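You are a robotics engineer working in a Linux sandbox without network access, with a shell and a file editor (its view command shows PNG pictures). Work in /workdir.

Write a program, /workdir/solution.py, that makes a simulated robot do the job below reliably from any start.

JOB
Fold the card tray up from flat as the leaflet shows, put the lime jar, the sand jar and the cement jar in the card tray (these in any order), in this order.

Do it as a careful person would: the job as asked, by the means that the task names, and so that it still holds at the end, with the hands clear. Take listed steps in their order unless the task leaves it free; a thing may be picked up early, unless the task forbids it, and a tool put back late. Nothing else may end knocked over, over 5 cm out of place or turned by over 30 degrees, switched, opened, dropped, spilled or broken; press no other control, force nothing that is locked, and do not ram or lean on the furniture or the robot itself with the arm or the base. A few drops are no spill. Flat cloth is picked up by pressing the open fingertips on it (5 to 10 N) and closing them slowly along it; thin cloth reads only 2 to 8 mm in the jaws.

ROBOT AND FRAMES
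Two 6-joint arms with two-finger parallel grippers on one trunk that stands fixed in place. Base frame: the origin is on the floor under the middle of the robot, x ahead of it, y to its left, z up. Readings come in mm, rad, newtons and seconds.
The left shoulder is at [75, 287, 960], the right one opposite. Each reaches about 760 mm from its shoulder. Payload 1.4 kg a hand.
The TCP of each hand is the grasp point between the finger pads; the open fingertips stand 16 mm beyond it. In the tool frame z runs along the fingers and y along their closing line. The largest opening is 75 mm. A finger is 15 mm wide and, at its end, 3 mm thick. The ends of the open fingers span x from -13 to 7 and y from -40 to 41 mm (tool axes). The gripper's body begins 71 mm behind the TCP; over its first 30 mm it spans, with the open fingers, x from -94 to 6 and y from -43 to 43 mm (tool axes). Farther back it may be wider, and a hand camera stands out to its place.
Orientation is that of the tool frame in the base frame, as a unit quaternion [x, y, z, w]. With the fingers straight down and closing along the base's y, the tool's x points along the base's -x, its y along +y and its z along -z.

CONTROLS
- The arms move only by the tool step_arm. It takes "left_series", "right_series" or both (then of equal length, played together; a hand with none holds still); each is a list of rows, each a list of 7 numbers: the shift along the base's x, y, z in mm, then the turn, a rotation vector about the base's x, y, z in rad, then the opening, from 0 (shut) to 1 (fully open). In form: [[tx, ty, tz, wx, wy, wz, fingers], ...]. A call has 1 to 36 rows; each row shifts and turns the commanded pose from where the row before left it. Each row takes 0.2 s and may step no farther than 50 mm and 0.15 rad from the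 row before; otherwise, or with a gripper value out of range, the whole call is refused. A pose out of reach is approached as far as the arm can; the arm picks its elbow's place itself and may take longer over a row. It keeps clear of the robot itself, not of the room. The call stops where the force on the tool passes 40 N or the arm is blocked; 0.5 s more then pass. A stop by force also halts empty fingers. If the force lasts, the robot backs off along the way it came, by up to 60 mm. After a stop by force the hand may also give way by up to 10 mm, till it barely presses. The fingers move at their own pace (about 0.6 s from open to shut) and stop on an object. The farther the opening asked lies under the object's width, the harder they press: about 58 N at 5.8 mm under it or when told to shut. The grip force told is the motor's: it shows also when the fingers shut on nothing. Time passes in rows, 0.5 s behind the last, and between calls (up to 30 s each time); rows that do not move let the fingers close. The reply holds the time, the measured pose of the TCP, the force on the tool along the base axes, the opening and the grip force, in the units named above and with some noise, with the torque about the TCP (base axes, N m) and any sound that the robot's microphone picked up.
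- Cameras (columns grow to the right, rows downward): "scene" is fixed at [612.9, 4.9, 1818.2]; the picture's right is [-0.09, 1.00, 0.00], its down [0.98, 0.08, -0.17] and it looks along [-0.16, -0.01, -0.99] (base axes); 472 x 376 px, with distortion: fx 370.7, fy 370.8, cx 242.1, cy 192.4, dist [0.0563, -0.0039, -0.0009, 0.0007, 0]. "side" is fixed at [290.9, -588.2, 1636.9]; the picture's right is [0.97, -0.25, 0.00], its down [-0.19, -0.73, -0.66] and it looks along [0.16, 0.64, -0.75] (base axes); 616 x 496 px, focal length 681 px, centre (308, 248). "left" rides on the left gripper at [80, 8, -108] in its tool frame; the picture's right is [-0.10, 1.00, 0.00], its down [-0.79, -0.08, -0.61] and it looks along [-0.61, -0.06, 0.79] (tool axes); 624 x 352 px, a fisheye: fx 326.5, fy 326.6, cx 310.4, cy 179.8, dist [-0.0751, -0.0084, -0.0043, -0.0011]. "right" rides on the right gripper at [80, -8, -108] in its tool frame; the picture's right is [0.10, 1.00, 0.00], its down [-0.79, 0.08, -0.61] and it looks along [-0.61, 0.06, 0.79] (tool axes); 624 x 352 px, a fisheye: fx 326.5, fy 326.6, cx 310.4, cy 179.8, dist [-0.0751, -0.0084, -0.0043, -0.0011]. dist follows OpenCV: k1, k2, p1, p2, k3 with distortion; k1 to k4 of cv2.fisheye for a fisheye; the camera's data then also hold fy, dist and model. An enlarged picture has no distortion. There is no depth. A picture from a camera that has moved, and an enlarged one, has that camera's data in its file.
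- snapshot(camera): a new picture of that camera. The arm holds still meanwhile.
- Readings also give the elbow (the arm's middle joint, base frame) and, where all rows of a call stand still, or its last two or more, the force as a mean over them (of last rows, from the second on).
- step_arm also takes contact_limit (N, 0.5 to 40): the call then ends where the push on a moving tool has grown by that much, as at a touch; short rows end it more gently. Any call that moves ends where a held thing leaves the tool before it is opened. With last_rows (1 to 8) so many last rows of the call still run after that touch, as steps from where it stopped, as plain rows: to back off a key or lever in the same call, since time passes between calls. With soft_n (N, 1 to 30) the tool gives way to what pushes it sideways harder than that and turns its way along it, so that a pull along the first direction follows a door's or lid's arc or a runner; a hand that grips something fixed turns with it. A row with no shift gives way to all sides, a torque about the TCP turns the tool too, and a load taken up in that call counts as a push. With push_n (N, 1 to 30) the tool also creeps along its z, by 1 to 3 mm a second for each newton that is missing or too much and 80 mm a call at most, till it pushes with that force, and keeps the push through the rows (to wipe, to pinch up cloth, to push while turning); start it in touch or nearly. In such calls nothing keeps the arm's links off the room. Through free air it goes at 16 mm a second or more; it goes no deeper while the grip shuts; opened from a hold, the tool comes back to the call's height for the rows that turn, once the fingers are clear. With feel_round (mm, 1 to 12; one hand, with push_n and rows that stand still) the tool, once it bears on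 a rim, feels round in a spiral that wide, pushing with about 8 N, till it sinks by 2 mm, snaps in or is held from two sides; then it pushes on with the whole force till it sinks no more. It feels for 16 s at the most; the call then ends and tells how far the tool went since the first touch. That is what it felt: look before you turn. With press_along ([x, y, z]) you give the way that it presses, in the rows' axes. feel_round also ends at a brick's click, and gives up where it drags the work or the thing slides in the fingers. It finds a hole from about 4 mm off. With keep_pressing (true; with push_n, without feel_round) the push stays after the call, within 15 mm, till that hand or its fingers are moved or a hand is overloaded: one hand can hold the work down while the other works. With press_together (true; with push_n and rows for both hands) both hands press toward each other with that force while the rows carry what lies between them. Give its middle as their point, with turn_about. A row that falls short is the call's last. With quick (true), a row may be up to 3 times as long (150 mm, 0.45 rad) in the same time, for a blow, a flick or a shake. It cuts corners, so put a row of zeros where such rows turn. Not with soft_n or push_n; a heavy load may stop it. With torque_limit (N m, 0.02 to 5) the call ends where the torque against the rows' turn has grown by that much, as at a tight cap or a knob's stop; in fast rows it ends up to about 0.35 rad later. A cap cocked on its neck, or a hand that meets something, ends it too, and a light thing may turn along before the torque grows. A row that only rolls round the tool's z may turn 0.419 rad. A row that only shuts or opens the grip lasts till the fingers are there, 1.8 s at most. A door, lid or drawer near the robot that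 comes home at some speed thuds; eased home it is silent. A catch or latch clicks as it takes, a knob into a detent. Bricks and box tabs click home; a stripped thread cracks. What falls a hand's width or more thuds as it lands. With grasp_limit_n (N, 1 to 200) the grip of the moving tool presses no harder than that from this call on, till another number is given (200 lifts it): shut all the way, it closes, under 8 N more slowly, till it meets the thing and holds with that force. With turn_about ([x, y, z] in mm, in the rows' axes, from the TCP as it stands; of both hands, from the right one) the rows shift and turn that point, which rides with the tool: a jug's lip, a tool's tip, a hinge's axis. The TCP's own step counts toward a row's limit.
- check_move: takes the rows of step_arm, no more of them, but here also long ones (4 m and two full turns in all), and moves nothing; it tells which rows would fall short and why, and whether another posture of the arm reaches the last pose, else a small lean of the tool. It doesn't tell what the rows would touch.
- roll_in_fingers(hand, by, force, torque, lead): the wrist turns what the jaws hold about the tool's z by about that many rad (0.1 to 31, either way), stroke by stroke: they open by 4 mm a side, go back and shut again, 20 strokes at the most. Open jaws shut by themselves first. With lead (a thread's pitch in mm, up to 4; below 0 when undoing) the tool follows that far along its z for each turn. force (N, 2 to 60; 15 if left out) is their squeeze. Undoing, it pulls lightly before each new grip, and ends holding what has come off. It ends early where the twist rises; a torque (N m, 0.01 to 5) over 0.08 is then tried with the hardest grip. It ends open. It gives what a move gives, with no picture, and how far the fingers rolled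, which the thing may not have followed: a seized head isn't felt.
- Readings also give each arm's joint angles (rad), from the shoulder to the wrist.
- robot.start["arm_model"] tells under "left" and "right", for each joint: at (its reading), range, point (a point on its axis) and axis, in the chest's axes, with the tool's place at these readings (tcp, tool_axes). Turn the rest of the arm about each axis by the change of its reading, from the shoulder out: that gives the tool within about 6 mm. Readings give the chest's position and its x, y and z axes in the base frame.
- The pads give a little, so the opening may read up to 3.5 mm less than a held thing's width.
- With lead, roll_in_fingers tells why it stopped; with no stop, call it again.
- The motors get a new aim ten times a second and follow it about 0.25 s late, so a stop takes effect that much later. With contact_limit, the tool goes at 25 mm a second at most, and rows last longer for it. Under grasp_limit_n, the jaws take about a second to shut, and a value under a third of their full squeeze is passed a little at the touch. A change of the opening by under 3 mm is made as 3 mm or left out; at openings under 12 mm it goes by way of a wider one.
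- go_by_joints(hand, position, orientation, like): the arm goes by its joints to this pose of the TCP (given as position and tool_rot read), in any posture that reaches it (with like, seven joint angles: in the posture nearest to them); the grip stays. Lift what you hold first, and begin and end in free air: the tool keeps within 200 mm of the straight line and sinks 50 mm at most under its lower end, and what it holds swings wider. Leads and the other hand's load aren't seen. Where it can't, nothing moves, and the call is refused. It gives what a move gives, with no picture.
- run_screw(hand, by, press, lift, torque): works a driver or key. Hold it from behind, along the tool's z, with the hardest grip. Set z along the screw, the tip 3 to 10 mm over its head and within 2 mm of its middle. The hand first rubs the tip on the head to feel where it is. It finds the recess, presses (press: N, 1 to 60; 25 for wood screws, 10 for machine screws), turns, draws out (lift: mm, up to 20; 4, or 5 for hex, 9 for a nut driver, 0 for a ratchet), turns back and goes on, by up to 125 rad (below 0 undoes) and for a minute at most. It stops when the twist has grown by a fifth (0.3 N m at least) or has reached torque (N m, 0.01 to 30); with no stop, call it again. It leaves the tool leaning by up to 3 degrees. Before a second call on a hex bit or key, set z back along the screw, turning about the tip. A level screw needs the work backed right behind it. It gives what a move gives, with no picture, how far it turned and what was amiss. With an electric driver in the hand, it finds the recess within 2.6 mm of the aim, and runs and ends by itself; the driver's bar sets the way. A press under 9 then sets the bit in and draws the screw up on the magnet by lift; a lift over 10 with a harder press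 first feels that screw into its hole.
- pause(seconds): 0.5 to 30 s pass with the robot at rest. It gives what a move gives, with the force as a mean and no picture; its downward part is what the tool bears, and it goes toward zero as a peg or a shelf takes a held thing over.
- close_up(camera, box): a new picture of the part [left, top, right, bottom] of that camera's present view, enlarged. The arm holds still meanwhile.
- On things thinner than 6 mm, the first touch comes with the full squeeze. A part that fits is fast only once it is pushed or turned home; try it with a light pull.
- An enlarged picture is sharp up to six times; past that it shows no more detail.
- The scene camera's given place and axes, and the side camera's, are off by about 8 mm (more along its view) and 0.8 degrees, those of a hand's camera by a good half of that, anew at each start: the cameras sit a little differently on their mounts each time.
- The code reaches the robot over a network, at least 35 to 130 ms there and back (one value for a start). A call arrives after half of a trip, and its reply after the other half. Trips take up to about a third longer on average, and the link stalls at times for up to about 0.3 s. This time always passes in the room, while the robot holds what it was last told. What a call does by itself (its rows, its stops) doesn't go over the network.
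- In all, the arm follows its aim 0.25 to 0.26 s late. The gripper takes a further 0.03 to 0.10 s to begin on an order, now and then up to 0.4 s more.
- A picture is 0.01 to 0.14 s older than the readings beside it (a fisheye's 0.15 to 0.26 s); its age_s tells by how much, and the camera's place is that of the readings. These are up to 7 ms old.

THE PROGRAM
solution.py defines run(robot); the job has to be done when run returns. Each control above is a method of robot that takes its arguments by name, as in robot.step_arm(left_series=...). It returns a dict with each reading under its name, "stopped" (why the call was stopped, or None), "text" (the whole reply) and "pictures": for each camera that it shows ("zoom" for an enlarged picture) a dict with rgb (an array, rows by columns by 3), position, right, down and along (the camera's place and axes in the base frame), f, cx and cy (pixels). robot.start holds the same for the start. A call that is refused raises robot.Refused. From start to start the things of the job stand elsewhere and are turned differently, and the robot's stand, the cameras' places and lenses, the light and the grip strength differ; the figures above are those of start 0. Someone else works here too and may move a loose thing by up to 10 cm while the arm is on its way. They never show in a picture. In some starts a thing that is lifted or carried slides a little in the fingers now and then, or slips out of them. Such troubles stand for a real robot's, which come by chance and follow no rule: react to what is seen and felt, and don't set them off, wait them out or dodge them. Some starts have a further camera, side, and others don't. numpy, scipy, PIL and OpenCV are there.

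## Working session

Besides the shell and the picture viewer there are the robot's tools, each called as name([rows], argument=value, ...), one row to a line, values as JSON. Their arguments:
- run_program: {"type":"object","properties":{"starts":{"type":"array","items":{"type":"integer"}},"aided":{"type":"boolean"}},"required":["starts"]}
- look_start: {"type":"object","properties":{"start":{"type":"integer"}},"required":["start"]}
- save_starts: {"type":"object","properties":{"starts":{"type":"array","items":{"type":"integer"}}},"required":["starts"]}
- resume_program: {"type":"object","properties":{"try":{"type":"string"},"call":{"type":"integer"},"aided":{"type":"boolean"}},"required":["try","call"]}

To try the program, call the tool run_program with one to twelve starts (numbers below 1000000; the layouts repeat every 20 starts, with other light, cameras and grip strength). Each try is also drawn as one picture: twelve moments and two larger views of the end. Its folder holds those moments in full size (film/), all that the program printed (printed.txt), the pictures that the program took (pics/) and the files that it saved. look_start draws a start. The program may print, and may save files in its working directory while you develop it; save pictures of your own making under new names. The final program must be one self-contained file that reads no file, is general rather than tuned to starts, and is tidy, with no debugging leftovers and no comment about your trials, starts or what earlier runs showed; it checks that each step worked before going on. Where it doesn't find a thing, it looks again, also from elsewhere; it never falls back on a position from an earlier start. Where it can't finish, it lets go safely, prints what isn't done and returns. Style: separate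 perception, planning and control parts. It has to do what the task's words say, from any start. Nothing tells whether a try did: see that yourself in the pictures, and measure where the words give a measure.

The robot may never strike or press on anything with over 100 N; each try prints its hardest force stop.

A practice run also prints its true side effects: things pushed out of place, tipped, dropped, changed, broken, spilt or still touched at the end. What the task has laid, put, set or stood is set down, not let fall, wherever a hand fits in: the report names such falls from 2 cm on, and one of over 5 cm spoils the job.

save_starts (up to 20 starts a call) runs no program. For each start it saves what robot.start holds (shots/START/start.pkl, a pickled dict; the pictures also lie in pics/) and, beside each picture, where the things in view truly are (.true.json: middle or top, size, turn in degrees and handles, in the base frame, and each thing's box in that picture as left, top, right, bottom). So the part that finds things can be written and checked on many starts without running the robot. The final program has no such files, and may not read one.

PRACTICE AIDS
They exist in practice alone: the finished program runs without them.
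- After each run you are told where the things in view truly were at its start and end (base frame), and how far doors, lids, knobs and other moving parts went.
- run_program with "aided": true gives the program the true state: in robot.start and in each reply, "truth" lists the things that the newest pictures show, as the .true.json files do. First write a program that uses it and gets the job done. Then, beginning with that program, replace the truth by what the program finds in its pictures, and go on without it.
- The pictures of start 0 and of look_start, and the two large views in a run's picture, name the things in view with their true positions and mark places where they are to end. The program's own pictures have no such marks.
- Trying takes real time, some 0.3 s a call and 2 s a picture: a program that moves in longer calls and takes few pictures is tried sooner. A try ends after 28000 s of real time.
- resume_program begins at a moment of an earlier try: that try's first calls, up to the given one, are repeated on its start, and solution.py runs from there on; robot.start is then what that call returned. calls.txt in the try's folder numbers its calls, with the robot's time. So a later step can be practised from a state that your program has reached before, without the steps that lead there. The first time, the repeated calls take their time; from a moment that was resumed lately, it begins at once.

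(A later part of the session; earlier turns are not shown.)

run_program(starts=[217,1002,213,219,211], aided=true)

```text
start 217: the program ran to its end; ended at 891 s after 549 calls; force stops 0; side effects: none; picture: runs/098_start217/film.png
truly, at the start (base frame, mm): card tray middle [465.0, 180.0, 741.0], turned -90.0 degrees; lime jar middle [413.0, -186.0, 777.0], turned -76.0 degrees; card tray inside top [469.0, 180.0, 743.0], turned -90.0 degrees; sand jar middle [493.0, -165.0, 777.0], turned -76.0 degrees; cement jar middle [572.0, -145.0, 777.0], turned -76.0 degrees; card tray front wall middle [369.0, 180.0, 741.0], turned to 0.0 degrees (shut 90.0, open 0.0); card tray right front ear middle [371.0, 45.0, 741.0], turned to 0.0 degrees (shut 90.0, open 0.0); card tray right outer wall middle [465.0, 43.0, 741.0], turned to 0.0 degrees (shut 90.0, open 0.0); card tray right wall top middle [465.0, 10.0, 741.0], turned to 0.0 degrees (shut 90.0, open 0.0); card tray left front ear middle [371.0, 315.0, 741.0], turned to 0.0 degrees (shut 90.0, open 0.0); card tray right inner wall middle [465.0, -22.0, 741.0], turned to 0.0 degrees (shut 90.0, open 0.0); card tray left outer wall middle [465.0, 318.0, 741.0], turned to 0.0 degrees (shut 90.0, open 0.0); card tray back wall middle [561.0, 180.0, 741.0], turned to 0.0 degrees (shut 90.0, open 0.0); card tray right back ear middle [559.0, 46.0, 741.0], turned to 0.0 degrees (shut 90.0, open 0.0); card tray left wall top middle [465.0, 350.0, 741.0], turned to 0.0 degrees (shut 90.0, open 0.0); card tray left inner wall middle [465.0, 382.0, 741.0], turned to 0.0 degrees (shut 90.0, open 0.0)
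truly, at the end (base frame, mm): card tray middle [410.0, 65.0, 741.0], turned -87.0 degrees; lime jar middle [423.0, 63.0, 776.0], turned -30.0 degrees; card tray inside top [414.0, 65.0, 743.0], turned -87.0 degrees; sand jar middle [401.0, 112.0, 776.0], turned -30.0 degrees; cement jar middle [407.0, 16.0, 776.0], turned -30.0 degrees; card tray left wall top middle [405.0, 170.0, 800.0], turned to 84.6 degrees (shut 90.0, open 0.0); card tray left front ear middle [368.0, 168.0, 769.0], turned to 89.6 degrees (shut 90.0, open 0.0); card tray left outer wall middle [405.0, 173.0, 771.0], turned to 89.5 degrees (shut 90.0, open 0.0); card tray left inner wall middle [405.0, 166.0, 772.0], turned to 94.6 degrees (shut 90.0, open 0.0); jar tray middle [493.0, -165.0, 745.0], turned -76.0 degrees; card tray left back ear middle [442.0, 172.0, 770.0], turned to 89.6 degrees (shut 90.0, open 0.0); card tray right wall top middle [415.0, -40.0, 800.0], turned to 80.6 degrees (shut 90.0, open 0.0)
truly, parts that move: card tray front wall turns from 90 (shut) to 0 (open) degrees: 0 at the start, 0 to 129.5 on the way, 90.5 at the end; card tray right front ear turns from 90 (shut) to 0 (open) degrees: 0 at the start, 0 to 144.3 on the way, 89.6 at the end; card tray right outer wall turns from 90 (shut) to 0 (open) degrees: 0 at the start, 0 to 91.2 on the way, 89.6 at the end; card tray right wall top turns from 90 (shut) to 0 (open) degrees: 0 at the start, 0 to 83.2 on the way, 80.6 at the end; card tray left front ear turns from 90 (shut) to 0 (open) degrees: 0 at the start, 0 to 156.8 on the way, 89.6 at the end; card tray right inner wall turns from 90 (shut) to 0 (open) degrees: 0 at the start, 0 to 112.2 on the way, 98.6 at the end; card tray left outer wall turns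 from 90 (shut) to 0 (open) degrees: 0 at the start, 0 to 90.4 on the way, 89.5 at the end; card tray back wall turns from 90 (shut) to 0 (open) degrees: 0 at the start, 0 to 152.6 on the way, 89.4 at the end

start 1002: the program ran to its end; ended at 764 s after 466 calls; force stops 2, the hardest at 40 N; side effects: none; picture: runs/098_start1002/film.png
truly, at the start (base frame, mm): card tray middle [315.0, 130.0, 741.0], turned -90.0 degrees; lime jar middle [488.0, -186.0, 777.0], turned 93.0 degrees; card tray inside top [319.0, 130.0, 743.0], turned -90.0 degrees; sand jar middle [406.0, -189.0, 777.0], turned 93.0 degrees; cement jar middle [324.0, -193.0, 777.0], turned 93.0 degrees; jar tray middle [406.0, -189.0, 745.0], turned 93.0 degrees; card tray right inner wall middle [315.0, -72.0, 741.0], turned to 0.0 degrees (shut 90.0, open 0.0); card tray right wall top middle [315.0, -40.0, 741.0], turned to 0.0 degrees (shut 90.0, open 0.0); card tray front wall middle [219.0, 130.0, 741.0], turned to 0.0 degrees (shut 90.0, open 0.0); card tray right front ear middle [221.0, -5.0, 741.0], turned to 0.0 degrees (shut 90.0, open 0.0); card tray right outer wall middle [315.0, -8.0, 741.0], turned to 0.0 degrees (shut 90.0, open 0.0); card tray right back ear middle [409.0, -5.0, 741.0], turned to 0.0 degrees (shut 90.0, open 0.0); card tray back wall middle [411.0, 130.0, 741.0], turned to 0.0 degrees (shut 90.0, open 0.0); card tray left front ear middle [221.0, 265.0, 741.0], turned to 0.0 degrees (shut 90.0, open 0.0); card tray left outer wall middle [315.0, 268.0, 741.0], turned to 0.0 degrees (shut 90.0, open 0.0); card tray left wall top middle [315.0, 300.0, 741.0], turned to 0.0 degrees (shut 90.0, open 0.0)
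truly, at the end (base frame, mm): card tray middle [388.0, 60.0, 741.0], turned -90.0 degrees; lime jar middle [411.0, 51.0, 776.0], turned 138.0 degrees; card tray inside top [392.0, 60.0, 743.0], turned -90.0 degrees; sand jar middle [382.0, 104.0, 776.0], turned 135.0 degrees; cement jar middle [379.0, 9.0, 776.0], turned 138.0 degrees; jar tray middle [406.0, -189.0, 745.0], turned 93.0 degrees; card tray left wall top middle [388.0, 165.0, 800.0], turned to 82.8 degrees (shut 90.0, open 0.0); card tray left front ear middle [351.0, 165.0, 769.0], turned to 89.6 degrees (shut 90.0, open 0.0); card tray left outer wall middle [388.0, 168.0, 771.0], turned to 89.6 degrees (shut 90.0, open 0.0); card tray left inner wall middle [388.0, 161.0, 772.0], turned to 96.4 degrees (shut 90.0, open 0.0); card tray left back ear middle [425.0, 165.0, 770.0], turned to 89.6 degrees (shut 90.0, open 0.0); card tray right wall top middle [388.0, -46.0, 800.0], turned to 81.3 degrees (shut 90.0, open 0.0); card tray right front ear middle [351.0, -46.0, 769.0], turned to 89.6 degrees (shut 90.0, open 0.0); card tray right outer wall middle [388.0, -49.0, 771.0], turned to 89.6 degrees (shut 90.0, open 0.0)
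truly, parts that move: card tray right inner wall turns from 90 (shut) to 0 (open) degrees: 0 at the start, 0 to 101.8 on the way, 97.9 at the end; card tray right wall top turns from 90 (shut) to 0 (open) degrees: 0 at the start, -0.1 to 81.5 on the way, 81.3 at the end; card tray front wall turns from 90 (shut) to 0 (open) degrees: 0 at the start, 0 to 131.4 on the way, 89.8 at the end; card tray right front ear turns from 90 (shut) to 0 (open) degrees: 0 at the start, 0 to 145 on the way, 89.6 at the end; card tray right outer wall turns from 90 (shut) to 0 (open) degrees: 0 at the start, 0 to 91.1 on the way, 89.6 at the end; card tray right back ear turns from 90 (shut) to 0 (open) degrees: 0 at the start, -48.4 to 146.8 on the way, 89.6 at the end; card tray back wall turns from 90 (shut) to 0 (open) degrees: 0 at the start, 0 to 154.1 on the way, 89.4 at the end; card tray left front ear turns from 90 (shut) to 0 (open) degrees: 0 at the start, 0 to 157.8 on the way, 89.6 at the end

start 213: the program ran to its end; ended at 994 s after 581 calls; force stops 1, the hardest at 40 N; side effects: none; picture: runs/098_start213/film.png
truly, at the start (base frame, mm): card tray middle [415.0, 230.0, 741.0], turned -90.0 degrees; lime jar middle [426.0, -168.0, 777.0], turned -72.0 degrees; card tray inside top [419.0, 230.0, 743.0], turned -90.0 degrees; sand jar middle [504.0, -142.0, 777.0], turned -71.0 degrees; cement jar middle [582.0, -116.0, 777.0], turned -71.0 degrees; card tray right front ear middle [321.0, 95.0, 741.0], turned to 0.0 degrees (shut 90.0, open 0.0); card tray front wall middle [319.0, 230.0, 741.0], turned to 0.0 degrees (shut 90.0, open 0.0); card tray right outer wall middle [415.0, 92.0, 741.0], turned to 0.0 degrees (shut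 90.0, open 0.0); card tray right wall top middle [415.0, 60.0, 741.0], turned to 0.0 degrees (shut 90.0, open 0.0); card tray right inner wall middle [415.0, 28.0, 741.0], turned to 0.0 degrees (shut 90.0, open 0.0); card tray left front ear middle [321.0, 365.0, 741.0], turned to 0.0 degrees (shut 90.0, open 0.0); card tray right back ear middle [509.0, 95.0, 741.0], turned to 0.0 degrees (shut 90.0, open 0.0); card tray back wall middle [511.0, 230.0, 741.0], turned to 0.0 degrees (shut 90.0, open 0.0); card tray left outer wall middle [415.0, 368.0, 741.0], turned to 0.0 degrees (shut 90.0, open 0.0); card tray left wall top middle [415.0, 400.0, 741.0], turned to 0.0 degrees (shut 90.0, open 0.0); card tray left inner wall middle [415.0, 432.0, 741.0], turned to 0.0 degrees (shut 90.0, open 0.0)
truly, at the end (base frame, mm): card tray middle [365.0, 76.0, 741.0], turned -96.0 degrees; lime jar middle [364.0, 128.0, 776.0], turned -26.0 degrees; card tray inside top [369.0, 76.0, 743.0], turned -96.0 degrees; sand jar middle [380.0, 73.0, 776.0], turned -26.0 degrees; cement jar middle [355.0, 24.0, 776.0], turned -26.0 degrees; card tray left wall top middle [376.0, 181.0, 800.0], turned to 82.9 degrees (shut 90.0, open 0.0); card tray left front ear middle [339.0, 184.0, 769.0], turned to 89.6 degrees (shut 90.0, open 0.0); card tray left outer wall middle [376.0, 184.0, 771.0], turned to 89.6 degrees (shut 90.0, open 0.0); card tray left inner wall middle [375.0, 177.0, 772.0], turned to 96.3 degrees (shut 90.0, open 0.0); card tray left back ear middle [413.0, 177.0, 770.0], turned to 89.6 degrees (shut 90.0, open 0.0)
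truly, parts that move: card tray right front ear turns from 90 (shut) to 0 (open) degrees: 0 at the start, 0 to 149.9 on the way, 89.6 at the end; card tray front wall turns from 90 (shut) to 0 (open) degrees: 0 at the start, 0 to 125.3 on the way, 90.5 at the end; card tray right outer wall turns from 90 (shut) to 0 (open) degrees: 0 at the start, 0 to 91.3 on the way, 89.5 at the end; card tray right wall top turns from 90 (shut) to 0 (open) degrees: 0 at the start, -0.2 to 99.1 on the way, 87.6 at the end; card tray right inner wall turns from 90 (shut) to 0 (open) degrees: 0 at the start, -0.2 to 92.1 on the way, 91.7 at the end; card tray left front ear turns from 90 (shut) to 0 (open) degrees: 0 at the start, 0 to 154 on the way, 89.6 at the end; card tray right back ear turns from 90 (shut) to 0 (open) degrees: 0 at the start, -36.9 to 146.3 on the way, 89.6 at the end; card tray back wall turns from 90 (shut) to 0 (open) degrees: 0 at the start, 0 to 151 on the way, 89.4 at the end

start 219: the program ran to its end; ended at 899 s after 549 calls; force stops 1, the hardest at 40 N; side effects: none; picture: runs/098_start219/film.png
truly, at the start (base frame, mm): card tray middle [281.0, 178.0, 741.0], turned -90.0 degrees; lime jar middle [556.0, -170.0, 777.0], turned 99.0 degrees; card tray inside top [285.0, 178.0, 743.0], turned -90.0 degrees; sand jar middle [475.0, -184.0, 777.0], turned 99.0 degrees; cement jar middle [394.0, -197.0, 777.0], turned 99.0 degrees; card tray back wall middle [376.0, 177.0, 741.0], turned to 0.0 degrees (shut 90.0, open 0.0); card tray front wall middle [185.0, 179.0, 741.0], turned to 0.0 degrees (shut 90.0, open 0.0); card tray right outer wall middle [280.0, 41.0, 741.0], turned to 0.0 degrees (shut 90.0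, open 0.0); card tray right back ear middle [374.0, 43.0, 741.0], turned to 0.0 degrees (shut 90.0, open 0.0); card tray right wall top middle [279.0, 8.0, 741.0], turned to 0.0 degrees (shut 90.0, open 0.0); card tray right front ear middle [185.0, 44.0, 741.0], turned to 0.0 degrees (shut 90.0, open 0.0); card tray left outer wall middle [282.0, 316.0, 741.0], turned to 0.0 degrees (shut 90.0, open 0.0); card tray right inner wall middle [279.0, -24.0, 741.0], turned to 0.0 degrees (shut 90.0, open 0.0); card tray left back ear middle [376.0, 312.0, 741.0], turned to 0.0 degrees (shut 90.0, open 0.0); card tray left front ear middle [187.0, 313.0, 741.0], turned to 0.0 degrees (shut 90.0, open 0.0); card tray left wall top middle [282.0, 348.0, 741.0], turned to 0.0 degrees (shut 90.0, open 0.0)
truly, at the end (base frame, mm): card tray middle [388.0, 57.0, 741.0], turned -91.0 degrees; lime jar middle [384.0, 6.0, 776.0], turned -171.0 degrees; card tray inside top [392.0, 57.0, 743.0], turned -91.0 degrees; sand jar middle [405.0, 56.0, 776.0], turned 145.0 degrees; cement jar middle [385.0, 107.0, 776.0], turned 145.0 degrees; card tray left wall top middle [390.0, 163.0, 800.0], turned to 82.9 degrees (shut 90.0, open 0.0); card tray left front ear middle [353.0, 163.0, 769.0], turned to 89.6 degrees (shut 90.0, open 0.0); card tray left outer wall middle [390.0, 166.0, 771.0], turned to 89.6 degrees (shut 90.0, open 0.0); card tray left inner wall middle [390.0, 159.0, 772.0], turned to 96.3 degrees (shut 90.0, open 0.0); jar tray middle [475.0, -184.0, 745.0], turned 99.0 degrees; card tray left back ear middle [427.0, 162.0, 770.0], turned to 89.6 degrees (shut 90.0, open 0.0); card tray right wall top middle [387.0, -48.0, 800.0], turned to 82.0 degrees (shut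 90.0, open 0.0); card tray right front ear middle [350.0, -47.0, 769.0], turned to 89.6 degrees (shut 90.0, open 0.0)
truly, parts that move: card tray back wall turns from 90 (shut) to 0 (open) degrees: 0 at the start, 0 to 153.5 on the way, 89.3 at the end; card tray front wall turns from 90 (shut) to 0 (open) degrees: 0 at the start, 0 to 127.9 on the way, 90.1 at the end; card tray right outer wall turns from 90 (shut) to 0 (open) degrees: 0 at the start, 0 to 91.7 on the way, 89.6 at the end; card tray right back ear turns from 90 (shut) to 0 (open) degrees: 0 at the start, -46 to 146.6 on the way, 89.6 at the end; card tray right wall top turns from 90 (shut) to 0 (open) degrees: 0 at the start, -0.1 to 95.7 on the way, 82 at the end; card tray right front ear turns from 90 (shut) to 0 (open) degrees: 0 at the start, 0 to 146.2 on the way, 89.6 at the end; card tray left outer wall turns from 90 (shut) to 0 (open) degrees: 0 at the start, 0 to 90.4 on the way, 89.6 at the end; card tray right inner wall turns from 90 (shut) to 0 (open) degrees: 0 at the start, -0.1 to 108.3 on the way, 97.2 at the end

start 211: the program ran to its end; ended at 345 s after 251 calls; force stops 0; side effects: none; picture: runs/098_start211/film.png
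truly, at the start (base frame, mm): card tray middle [465.0, 130.0, 741.0], turned -90.0 degrees; lime jar middle [606.0, -122.0, 777.0], turned -166.0 degrees; card tray inside top [469.0, 130.0, 743.0], turned -90.0 degrees; sand jar middle [626.0, -201.0, 777.0], turned -166.0 degrees; cement jar middle [646.0, -280.0, 777.0], turned -166.0 degrees; card tray front wall middle [369.0, 130.0, 741.0], turned to 0.0 degrees (shut 90.0, open 0.0); card tray left front ear middle [371.0, 265.0, 741.0], turned to 0.0 degrees (shut 90.0, open 0.0); card tray right inner wall middle [465.0, -72.0, 741.0], turned to 0.0 degrees (shut 90.0, open 0.0); card tray left outer wall middle [465.0, 268.0, 741.0], turned to 0.0 degrees (shut 90.0, open 0.0); card tray right front ear middle [371.0, -5.0, 741.0], turned to 0.0 degrees (shut 90.0, open 0.0); card tray right wall top middle [465.0, -40.0, 741.0], turned to 0.0 degrees (shut 90.0, open 0.0); card tray left wall top middle [465.0, 300.0, 741.0], turned to 0.0 degrees (shut 90.0, open 0.0); card tray right outer wall middle [465.0, -8.0, 741.0], turned to 0.0 degrees (shut 90.0, open 0.0); card tray left inner wall middle [465.0, 332.0, 741.0], turned to 0.0 degrees (shut 90.0, open 0.0); card tray back wall middle [561.0, 130.0, 741.0], turned to 0.0 degrees (shut 90.0, open 0.0); card tray left back ear middle [559.0, 265.0, 741.0], turned to 0.0 degrees (shut 90.0, open 0.0)
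truly, at the end (base frame, mm): card tray middle [465.0, 130.0, 741.0], turned -90.0 degrees; lime jar middle [606.0, -122.0, 777.0], turned -166.0 degrees; card tray inside top [469.0, 130.0, 743.0], turned -90.0 degrees; sand jar middle [626.0, -201.0, 777.0], turned -166.0 degrees; cement jar middle [646.0, -280.0, 777.0], turned -166.0 degrees; card tray left inner wall middle [465.0, 332.0, 741.0], turned to 0.0 degrees (shut 90.0, open 0.0); card tray left front ear middle [371.0, 265.0, 741.0], turned to 0.0 degrees (shut 90.0, open 0.0); card tray left wall top middle [465.0, 300.0, 741.0], turned to 0.0 degrees (shut 90.0, open 0.0); card tray left outer wall middle [465.0, 268.0, 741.0], turned to 0.0 degrees (shut 90.0, open 0.0); card tray left back ear middle [559.0, 265.0, 741.0], turned to 0.0 degrees (shut 90.0, open 0.0); card tray front wall middle [369.0, 130.0, 741.0], turned to 0.0 degrees (shut 90.0, open 0.0)
truly, parts that move: card tray front wall turns from 90 (shut) to 0 (open) degrees: 0 at the start, 0 to 0 on the way, 0 at the end; card tray left front ear turns from 90 (shut) to 0 (open) degrees: 0 at the start, 0 to 0 on the way, 0 at the end; card tray right inner wall turns from 90 (shut) to 0 (open) degrees: 0 at the start, 0 to 0 on the way, 0 at the end; card tray left outer wall turns from 90 (shut) to 0 (open) degrees: 0 at the start, 0 to 0 on the way, 0 at the end; card tray right front ear turns from 90 (shut) to 0 (open) degrees: 0 at the start, 0 to 0 on the way, 0 at the end; card tray right wall top turns from 90 (shut) to 0 (open) degrees: 0 at the start, 0 to 0 on the way, 0 at the end; card tray left wall top turns from 90 (shut) to 0 (open) degrees: 0 at the start, 0 to 0 on the way, 0 at the end; card tray right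 outer wall turns from 90 (shut) to 0 (open) degrees: 0 at the start, 0 to 0 on the way, 0 at the end
```

```bash
cd /workdir; R=$(ls runs | tail -1 | cut -c1-3); echo $R; bash dev/o.sh $R | sed 's/STOP[0-9]* glide;//g' | grep -v "^P .*\] *$" | cut -c1-520; grep -h -E "^gauge|^cal" runs/${R}_*/out.txt | sed 's/\[0\.[^]]*\] tips//' | cut -c1-150
```

```text
098
-- 098_start1002
[0 the blank] [7 left arm] [51 right arm] [96 the table] spots [400,127] [350,143] [390,60]  [103 back wall]  STOP151 force; 
## 151 raising a wall: stopped in row 2 (left hand): the force on the tool passed its limit at 40 N (the readi
 [173 front wall] STOP216 force; [239 right end]    295 heard: click, click;  [303 left end]   362 heard: click, click; [368 the tray] 
P 409 [45,15,0,69] to [-6,-50,3] L421 [-1.1, -6.7, 0.1] ; 
P 437 [45,15,0,68] to [26,-10,3] L450 [-1.0, -7.4, 0.1] ; DONE 466 763.8
-- 098_start211
[0 the blank] [12 left arm] 
L 54 None | err [448,164,8]
  58 left hand out of reach, approached as far as the arm ; [60 right arm]  79 right hand out of reach, approached as far as the arm; 
L 101 None | err [477,142,8]
 [107 the table] 
L 110 None | err [477,142,8]
 J 117 lime None; J 117 cement None; J 117 sand None; J 123 lime None; J 123 cement None; J 123 sand None; J 129 lime None; J 129 cement None; J 129 sand None; J 134 cement None; J 134 sand None; 
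## 134 survey the table: not all the jars are seen
L 141 None | err [477,142,8]
L 147 None | err [477,142,8]
 J 154 lime None; J 154 cement None; J 154 sand None; J 159 lime None; J 159 cement None; J 159 sand None; J 164 lime None; J 164 cement None; J 164 sand None; J 170 cement None; J 170 sand None; 
## 170 survey the table: not all the jars are seen
L 177 None | err [477,142,8]
L 184 None | err [477,142,8]
  188 left hand out of reach, approached as far as the arm; J 193 lime None; J 193 cement None; J 193 sand None; J 200 lime None; J 200 cement None; J 200 sand None; J 206 lime None; J 206 cement None; J 206 sand None; J 211 cement None; J 211 sand None; 
## 211 survey the table: not all the jars are seen
L 219 None | err [477,142,8]
L 226 None | err [477,142,8]
 J 233 lime None; J 233 cement None; J 233 sand None; J 238 lime None; J 238 cement None; J 238 sand None; J 243 lime None; J 243 cement None; J 243 sand None; J 249 cement None; J 249 sand None; 
## 249 survey the table: not all the jars are seen
 FAILED survey the table
-- 098_start213
[0 the blank] [13 left arm] 
L 55 None | err [405,251,6]
 [61 right arm] 
L 106 None | err [424,234,6]
 [111 the table] 
L 114 None | err [424,234,6]
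 J 120 sand None; J 120 cement None; J 120 lime None; J 126 sand None; J 126 cement None; J 126 lime None; spots [400,234] [366,172] [390,74]  [132 back wall] [199 front wall] STOP206 force; 
## 206 raising a wall: stopped in row 4 (left hand): the force on the tool passed its limit at 40 N (the readi
  [287 right end]  337 heard: click, click; [344 left end]    404 heard: click, click; [410 the tray] 
L 418 None | err [389,76,0] F=90? B=89? rfe=90? rbe=90? ro=90? rt=88 ri=92? lfe=90 lbe=90 lo=90 lt=83 li=96
 J 426 sand None; J 426 cement None; J 426 lime None; J 431 sand None; J 431 cement None; J 431 lime None; 
L 468 None | err [389,76,0] F=90? B=89? rfe=90? rbe=90? ro=90? rt=88 ri=92? lfe=90 lbe=90 lo=90 lt=83 li=96
 J 476 sand None; J 476 cement None; J 476 lime None; J 482 sand None; J 482 cement None; 
L 516 None | err [389,76,0] F=90? B=89? rfe=90? rbe=90? ro=90? rt=88 ri=92? lfe=90 lbe=90 lo=90 lt=83 li=96
 J 523 sand None; J 523 cement None; J 523 lime None; J 528 sand None; J 528 cement None; 
P 536 [45,28,0,78] to [-6,-50,3] L548 [-0.9, -5.7, 0.7] ; 
L 562 None | err [389,76,0] F=90? B=89? rfe=90? rbe=90? ro=90? rt=88? ri=92? lfe=90 lbe=90 lo=90 lt=83 li=96
 J 569 sand None; J 569 cement None; J 569 lime None; J 575 sand None; DONE 581 994.2
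-- 098_start217
[0 the blank] [13 left arm] 
L 60 None | err [470,176,-3]
 [65 right arm] 
L 106 None | err [463,175,-3]
 [112 the table] 
L 116 None | err [463,175,-3]
 J 123 cement None; J 123 sand None; J 123 lime None; J 129 cement None; J 129 sand None; spots [404,175] [404,178] [404,60]  [135 back wall]  [210 front wall] [266 right end]    322 heard: click, click;  [330 left end]  383 heard: click, click; [389 the tray] 
L 397 None | err [403,63,0] F=90? B=89? rfe=90? rbe=90? ro=90? rt=81 ri=99? lfe=90 lbe=90 lo=90 lt=85 li=95
 J 404 cement None; J 404 sand None; J 404 lime None; J 409 cement None; J 409 sand None; 
L 442 None | err [403,63,0] F=90? B=89? rfe=90? rbe=90? ro=90? rt=81 ri=99? lfe=90 lbe=90 lo=90 lt=85 li=95
 J 448 cement None; J 448 sand None; J 448 lime None; J 453 cement None; 
L 487 None | err [403,63,0] F=90? B=89? rfe=90? rbe=90? ro=90? rt=81 ri=99? lfe=90 lbe=90 lo=90 lt=85 li=95
 J 494 cement None; J 494 sand None; J 494 lime None; J 499 cement None; J 499 lime None; 
L 532 None | err [403,63,0] F=90? B=89? rfe=90? rbe=90? ro=90? rt=81 ri=99? lfe=90 lbe=90 lo=90 lt=85 li=95
 J 539 cement None; J 539 sand None; J 539 lime None; J 544 lime None; DONE 549 891.4
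-- 098_start219
[0 the blank] [13 left arm] 
L 53 None | err [276,184,1]
 [58 right arm] 
L 98 None | err [282,178,1]
 [104 the table] 
L 107 None | err [282,178,1]
 J 113 sand None; J 113 lime None; J 113 cement None; J 119 sand None; J 119 lime None; J 125 sand None; spots [400,178] [350,151] [390,60]  [131 back wall] STOP179 force; 
## 179 raising a wall: stopped in row 2 (left hand): the force on the tool passed its limit at 40 N (the readi
 [200 front wall] [266 right end] L307 [0.2, 3.4, 0.4] ri=15/0;    322 heard: click, click; [328 left end] L376 [2.2, -3.3, 0.1] li=15/0;  382 heard: click, click;  [390 the tray] 
L 398 None | err [390,59,0] F=90? B=89? rfe=90 rbe=90? ro=90? rt=82 ri=97? lfe=90 lbe=90 lo=90 lt=83 li=96
 J 404 sand None; J 404 lime None; J 404 cement None; J 409 sand None; J 409 lime None; 
P 417 [45,15,0,13] to [-6,50,3] J 420 cement [404,-194,776] [ 5.6  1.1 -1.4]; J 423 cement [404,-195,777] [ 5.5  0.  -0.5]; 
L 442 None | err [390,59,0] F=90? B=89? rfe=90 rbe=90? ro=90? rt=82 ri=97? lfe=90 lbe=90 lo=90 lt=83 li=96
 J 448 sand None; J 448 lime None; J 448 cement None; J 454 sand None; J 454 lime None; 
L 487 None | err [390,59,0] F=90? B=89? rfe=90 rbe=90? ro=90? rt=82 ri=97? lfe=90 lbe=90 lo=90 lt=83 li=96
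 J 493 sand None; J 493 lime None; J 493 cement None; J 498 lime None; J 498 cement None; 
P 506 [0,15,0,76] to [-6,-50,3] J 512 lime [565,-168,776] [ 5.2 -1.1 -0.8]; 
L 531 None | err [390,59,0] F=90? B=89? rfe=90 rbe=90? ro=90? rt=82 ri=97? lfe=90 lbe=90 lo=90 lt=83 li=96
 J 538 sand None; J 538 lime None; J 538 cement None; J 544 sand None; J 544 cement None; DONE 549 899.2
gauge [-4.  -3.8 -1. ] 0.2
cal 12  2 zero [-0.2  0.8  0.1  0.9 -0.3  0.3] mount [-0.7  0.3  2.  -0.3  0.  -0.7] sh [ 7.7 -3.   4.   0.3 -1.2  0. ]
gauge [-1.8 -3.2 -1. ] 0.2
cal 12  2 zero [ 0.1  0.4 -1.5 -2.5  1.7  1.1] mount [-5.2 -2.1 -3.5 -0.2 -0.1 -0.4] sh [-12.5  -1.5   2.5   0.3  -0.6   0. ]
gauge [-16.7  33.9  -1. ] 7.9
cal 11  2 zero [-6.5 -0.2 -0.6 -3.7 -0.7 -5.8] mount [-2.9 -1.1 -1.6 -0.1 -0.3  0.1] sh [-52.1 -27.9  -1.   -0.   -0.5   1.6]
gauge [12.1 12.5 -1. ] 7.9
cal 12  2 zero [ 6.   0.8 -0.8 -2.  -0.9 -2.6] mount [ 0.  -1.1 -1.7  0.4  0.2  0. ] sh [ 68.5 -39.9   1.6  -0.3  -1.3   1.5]
gauge [-9.8 21.1 -1. ] 5.7
cal 12  2 zero [-4.1  0.  -0.3 -3.7  1.  -3. ] mount [ 5.7 -0.7 -9.6 -0.5 -0.1  0.1] sh [-28.6 -16.4   0.1   0.4  -1.1   1. ]
gauge [ 8.8  3.9 -1. ] 5.7
cal 12  2 zero [ 4.   1.4 -1.8  2.7  0.6 -2. ] mount [ 6.1  4.1 -1.9 -0.4  0.2  0.4] sh [ 67.8 -23.7  -2.4  -0.4  -1.4   1. ]
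gauge [ 5. -4. -1.] -2.6
cal 12  2 zero [ 2.2  0.1 -0.2 -0.1  0.2  3.4] mount [ 0.5 -0.   5.4  0.  -0.   0.1] sh [13.2 17.1 -2.5 -0.  -1.  -0.6]
gauge [-1.6 -4.6 -1. ] -2.6
cal 12  2 zero [-1.5  0.6 -1.8  0.7  2.4  0.2] mount [ 6.9  2.4 -7.7 -0.5 -0.3 -0. ] sh [-22.3  14.1  -1.5  -0.   -0.5  -0.4]
gauge [-4.9  5.8 -1. ] 0.6
cal 12  2 zero [-1.   1.   0.3 -2.4 -0.9 -0.9] mount [ 0.  -0.8  4.4 -0.6 -0.3 -0.1] sh [-8.6  2.5  4.2  0.1 -1.3  0.3]
gauge [ 0.6  0.5 -1. ] 0.6
cal 12  2 zero [ 1.1  0.4 -0.8  0.9  1.8 -4. ] mount [ 0.7 -1.9  9.4 -0.3 -0.2  0.1] sh [18.1 -0.1  1.1 -0.4 -0.7  0.3]
```

```bash
cd /workdir; ls; ls runs | tail -3; wc -l src/*.py; cat src/mk.sh
```

```text
__pycache__
dev
pics
runs
shots
solution.py
src
src_065
src_072
src_078
src_085
src_086
src_090
start0
tab.py
098_start213
098_start217
098_start219
  267 src/a_base.py
  190 src/b_see.py
  226 src/c_see2.py
  407 src/d_plan.py
  194 src/e_ctl.py
  498 src/f_job.py
  123 src/z_hooks.py
 1905 total
#!/bin/bash
# mk.sh final | mk.sh CHEAT STOP_AT TRIES
cd /workdir/src
if [ "$1" = final ]; then cat [a-f]_*.py > ../solution.py
else (cat [a-f]_*.py; echo "CHEAT=${1:-0}; STOP_AT=${2:-99}; TRIES=dict(tries=${3:-4})"; cat z_hooks.py) > ../solution.py; fi
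python3 -m py_compile ../solution.py; python3 -m pyflakes ../solution.py 2>/dev/null | head
```

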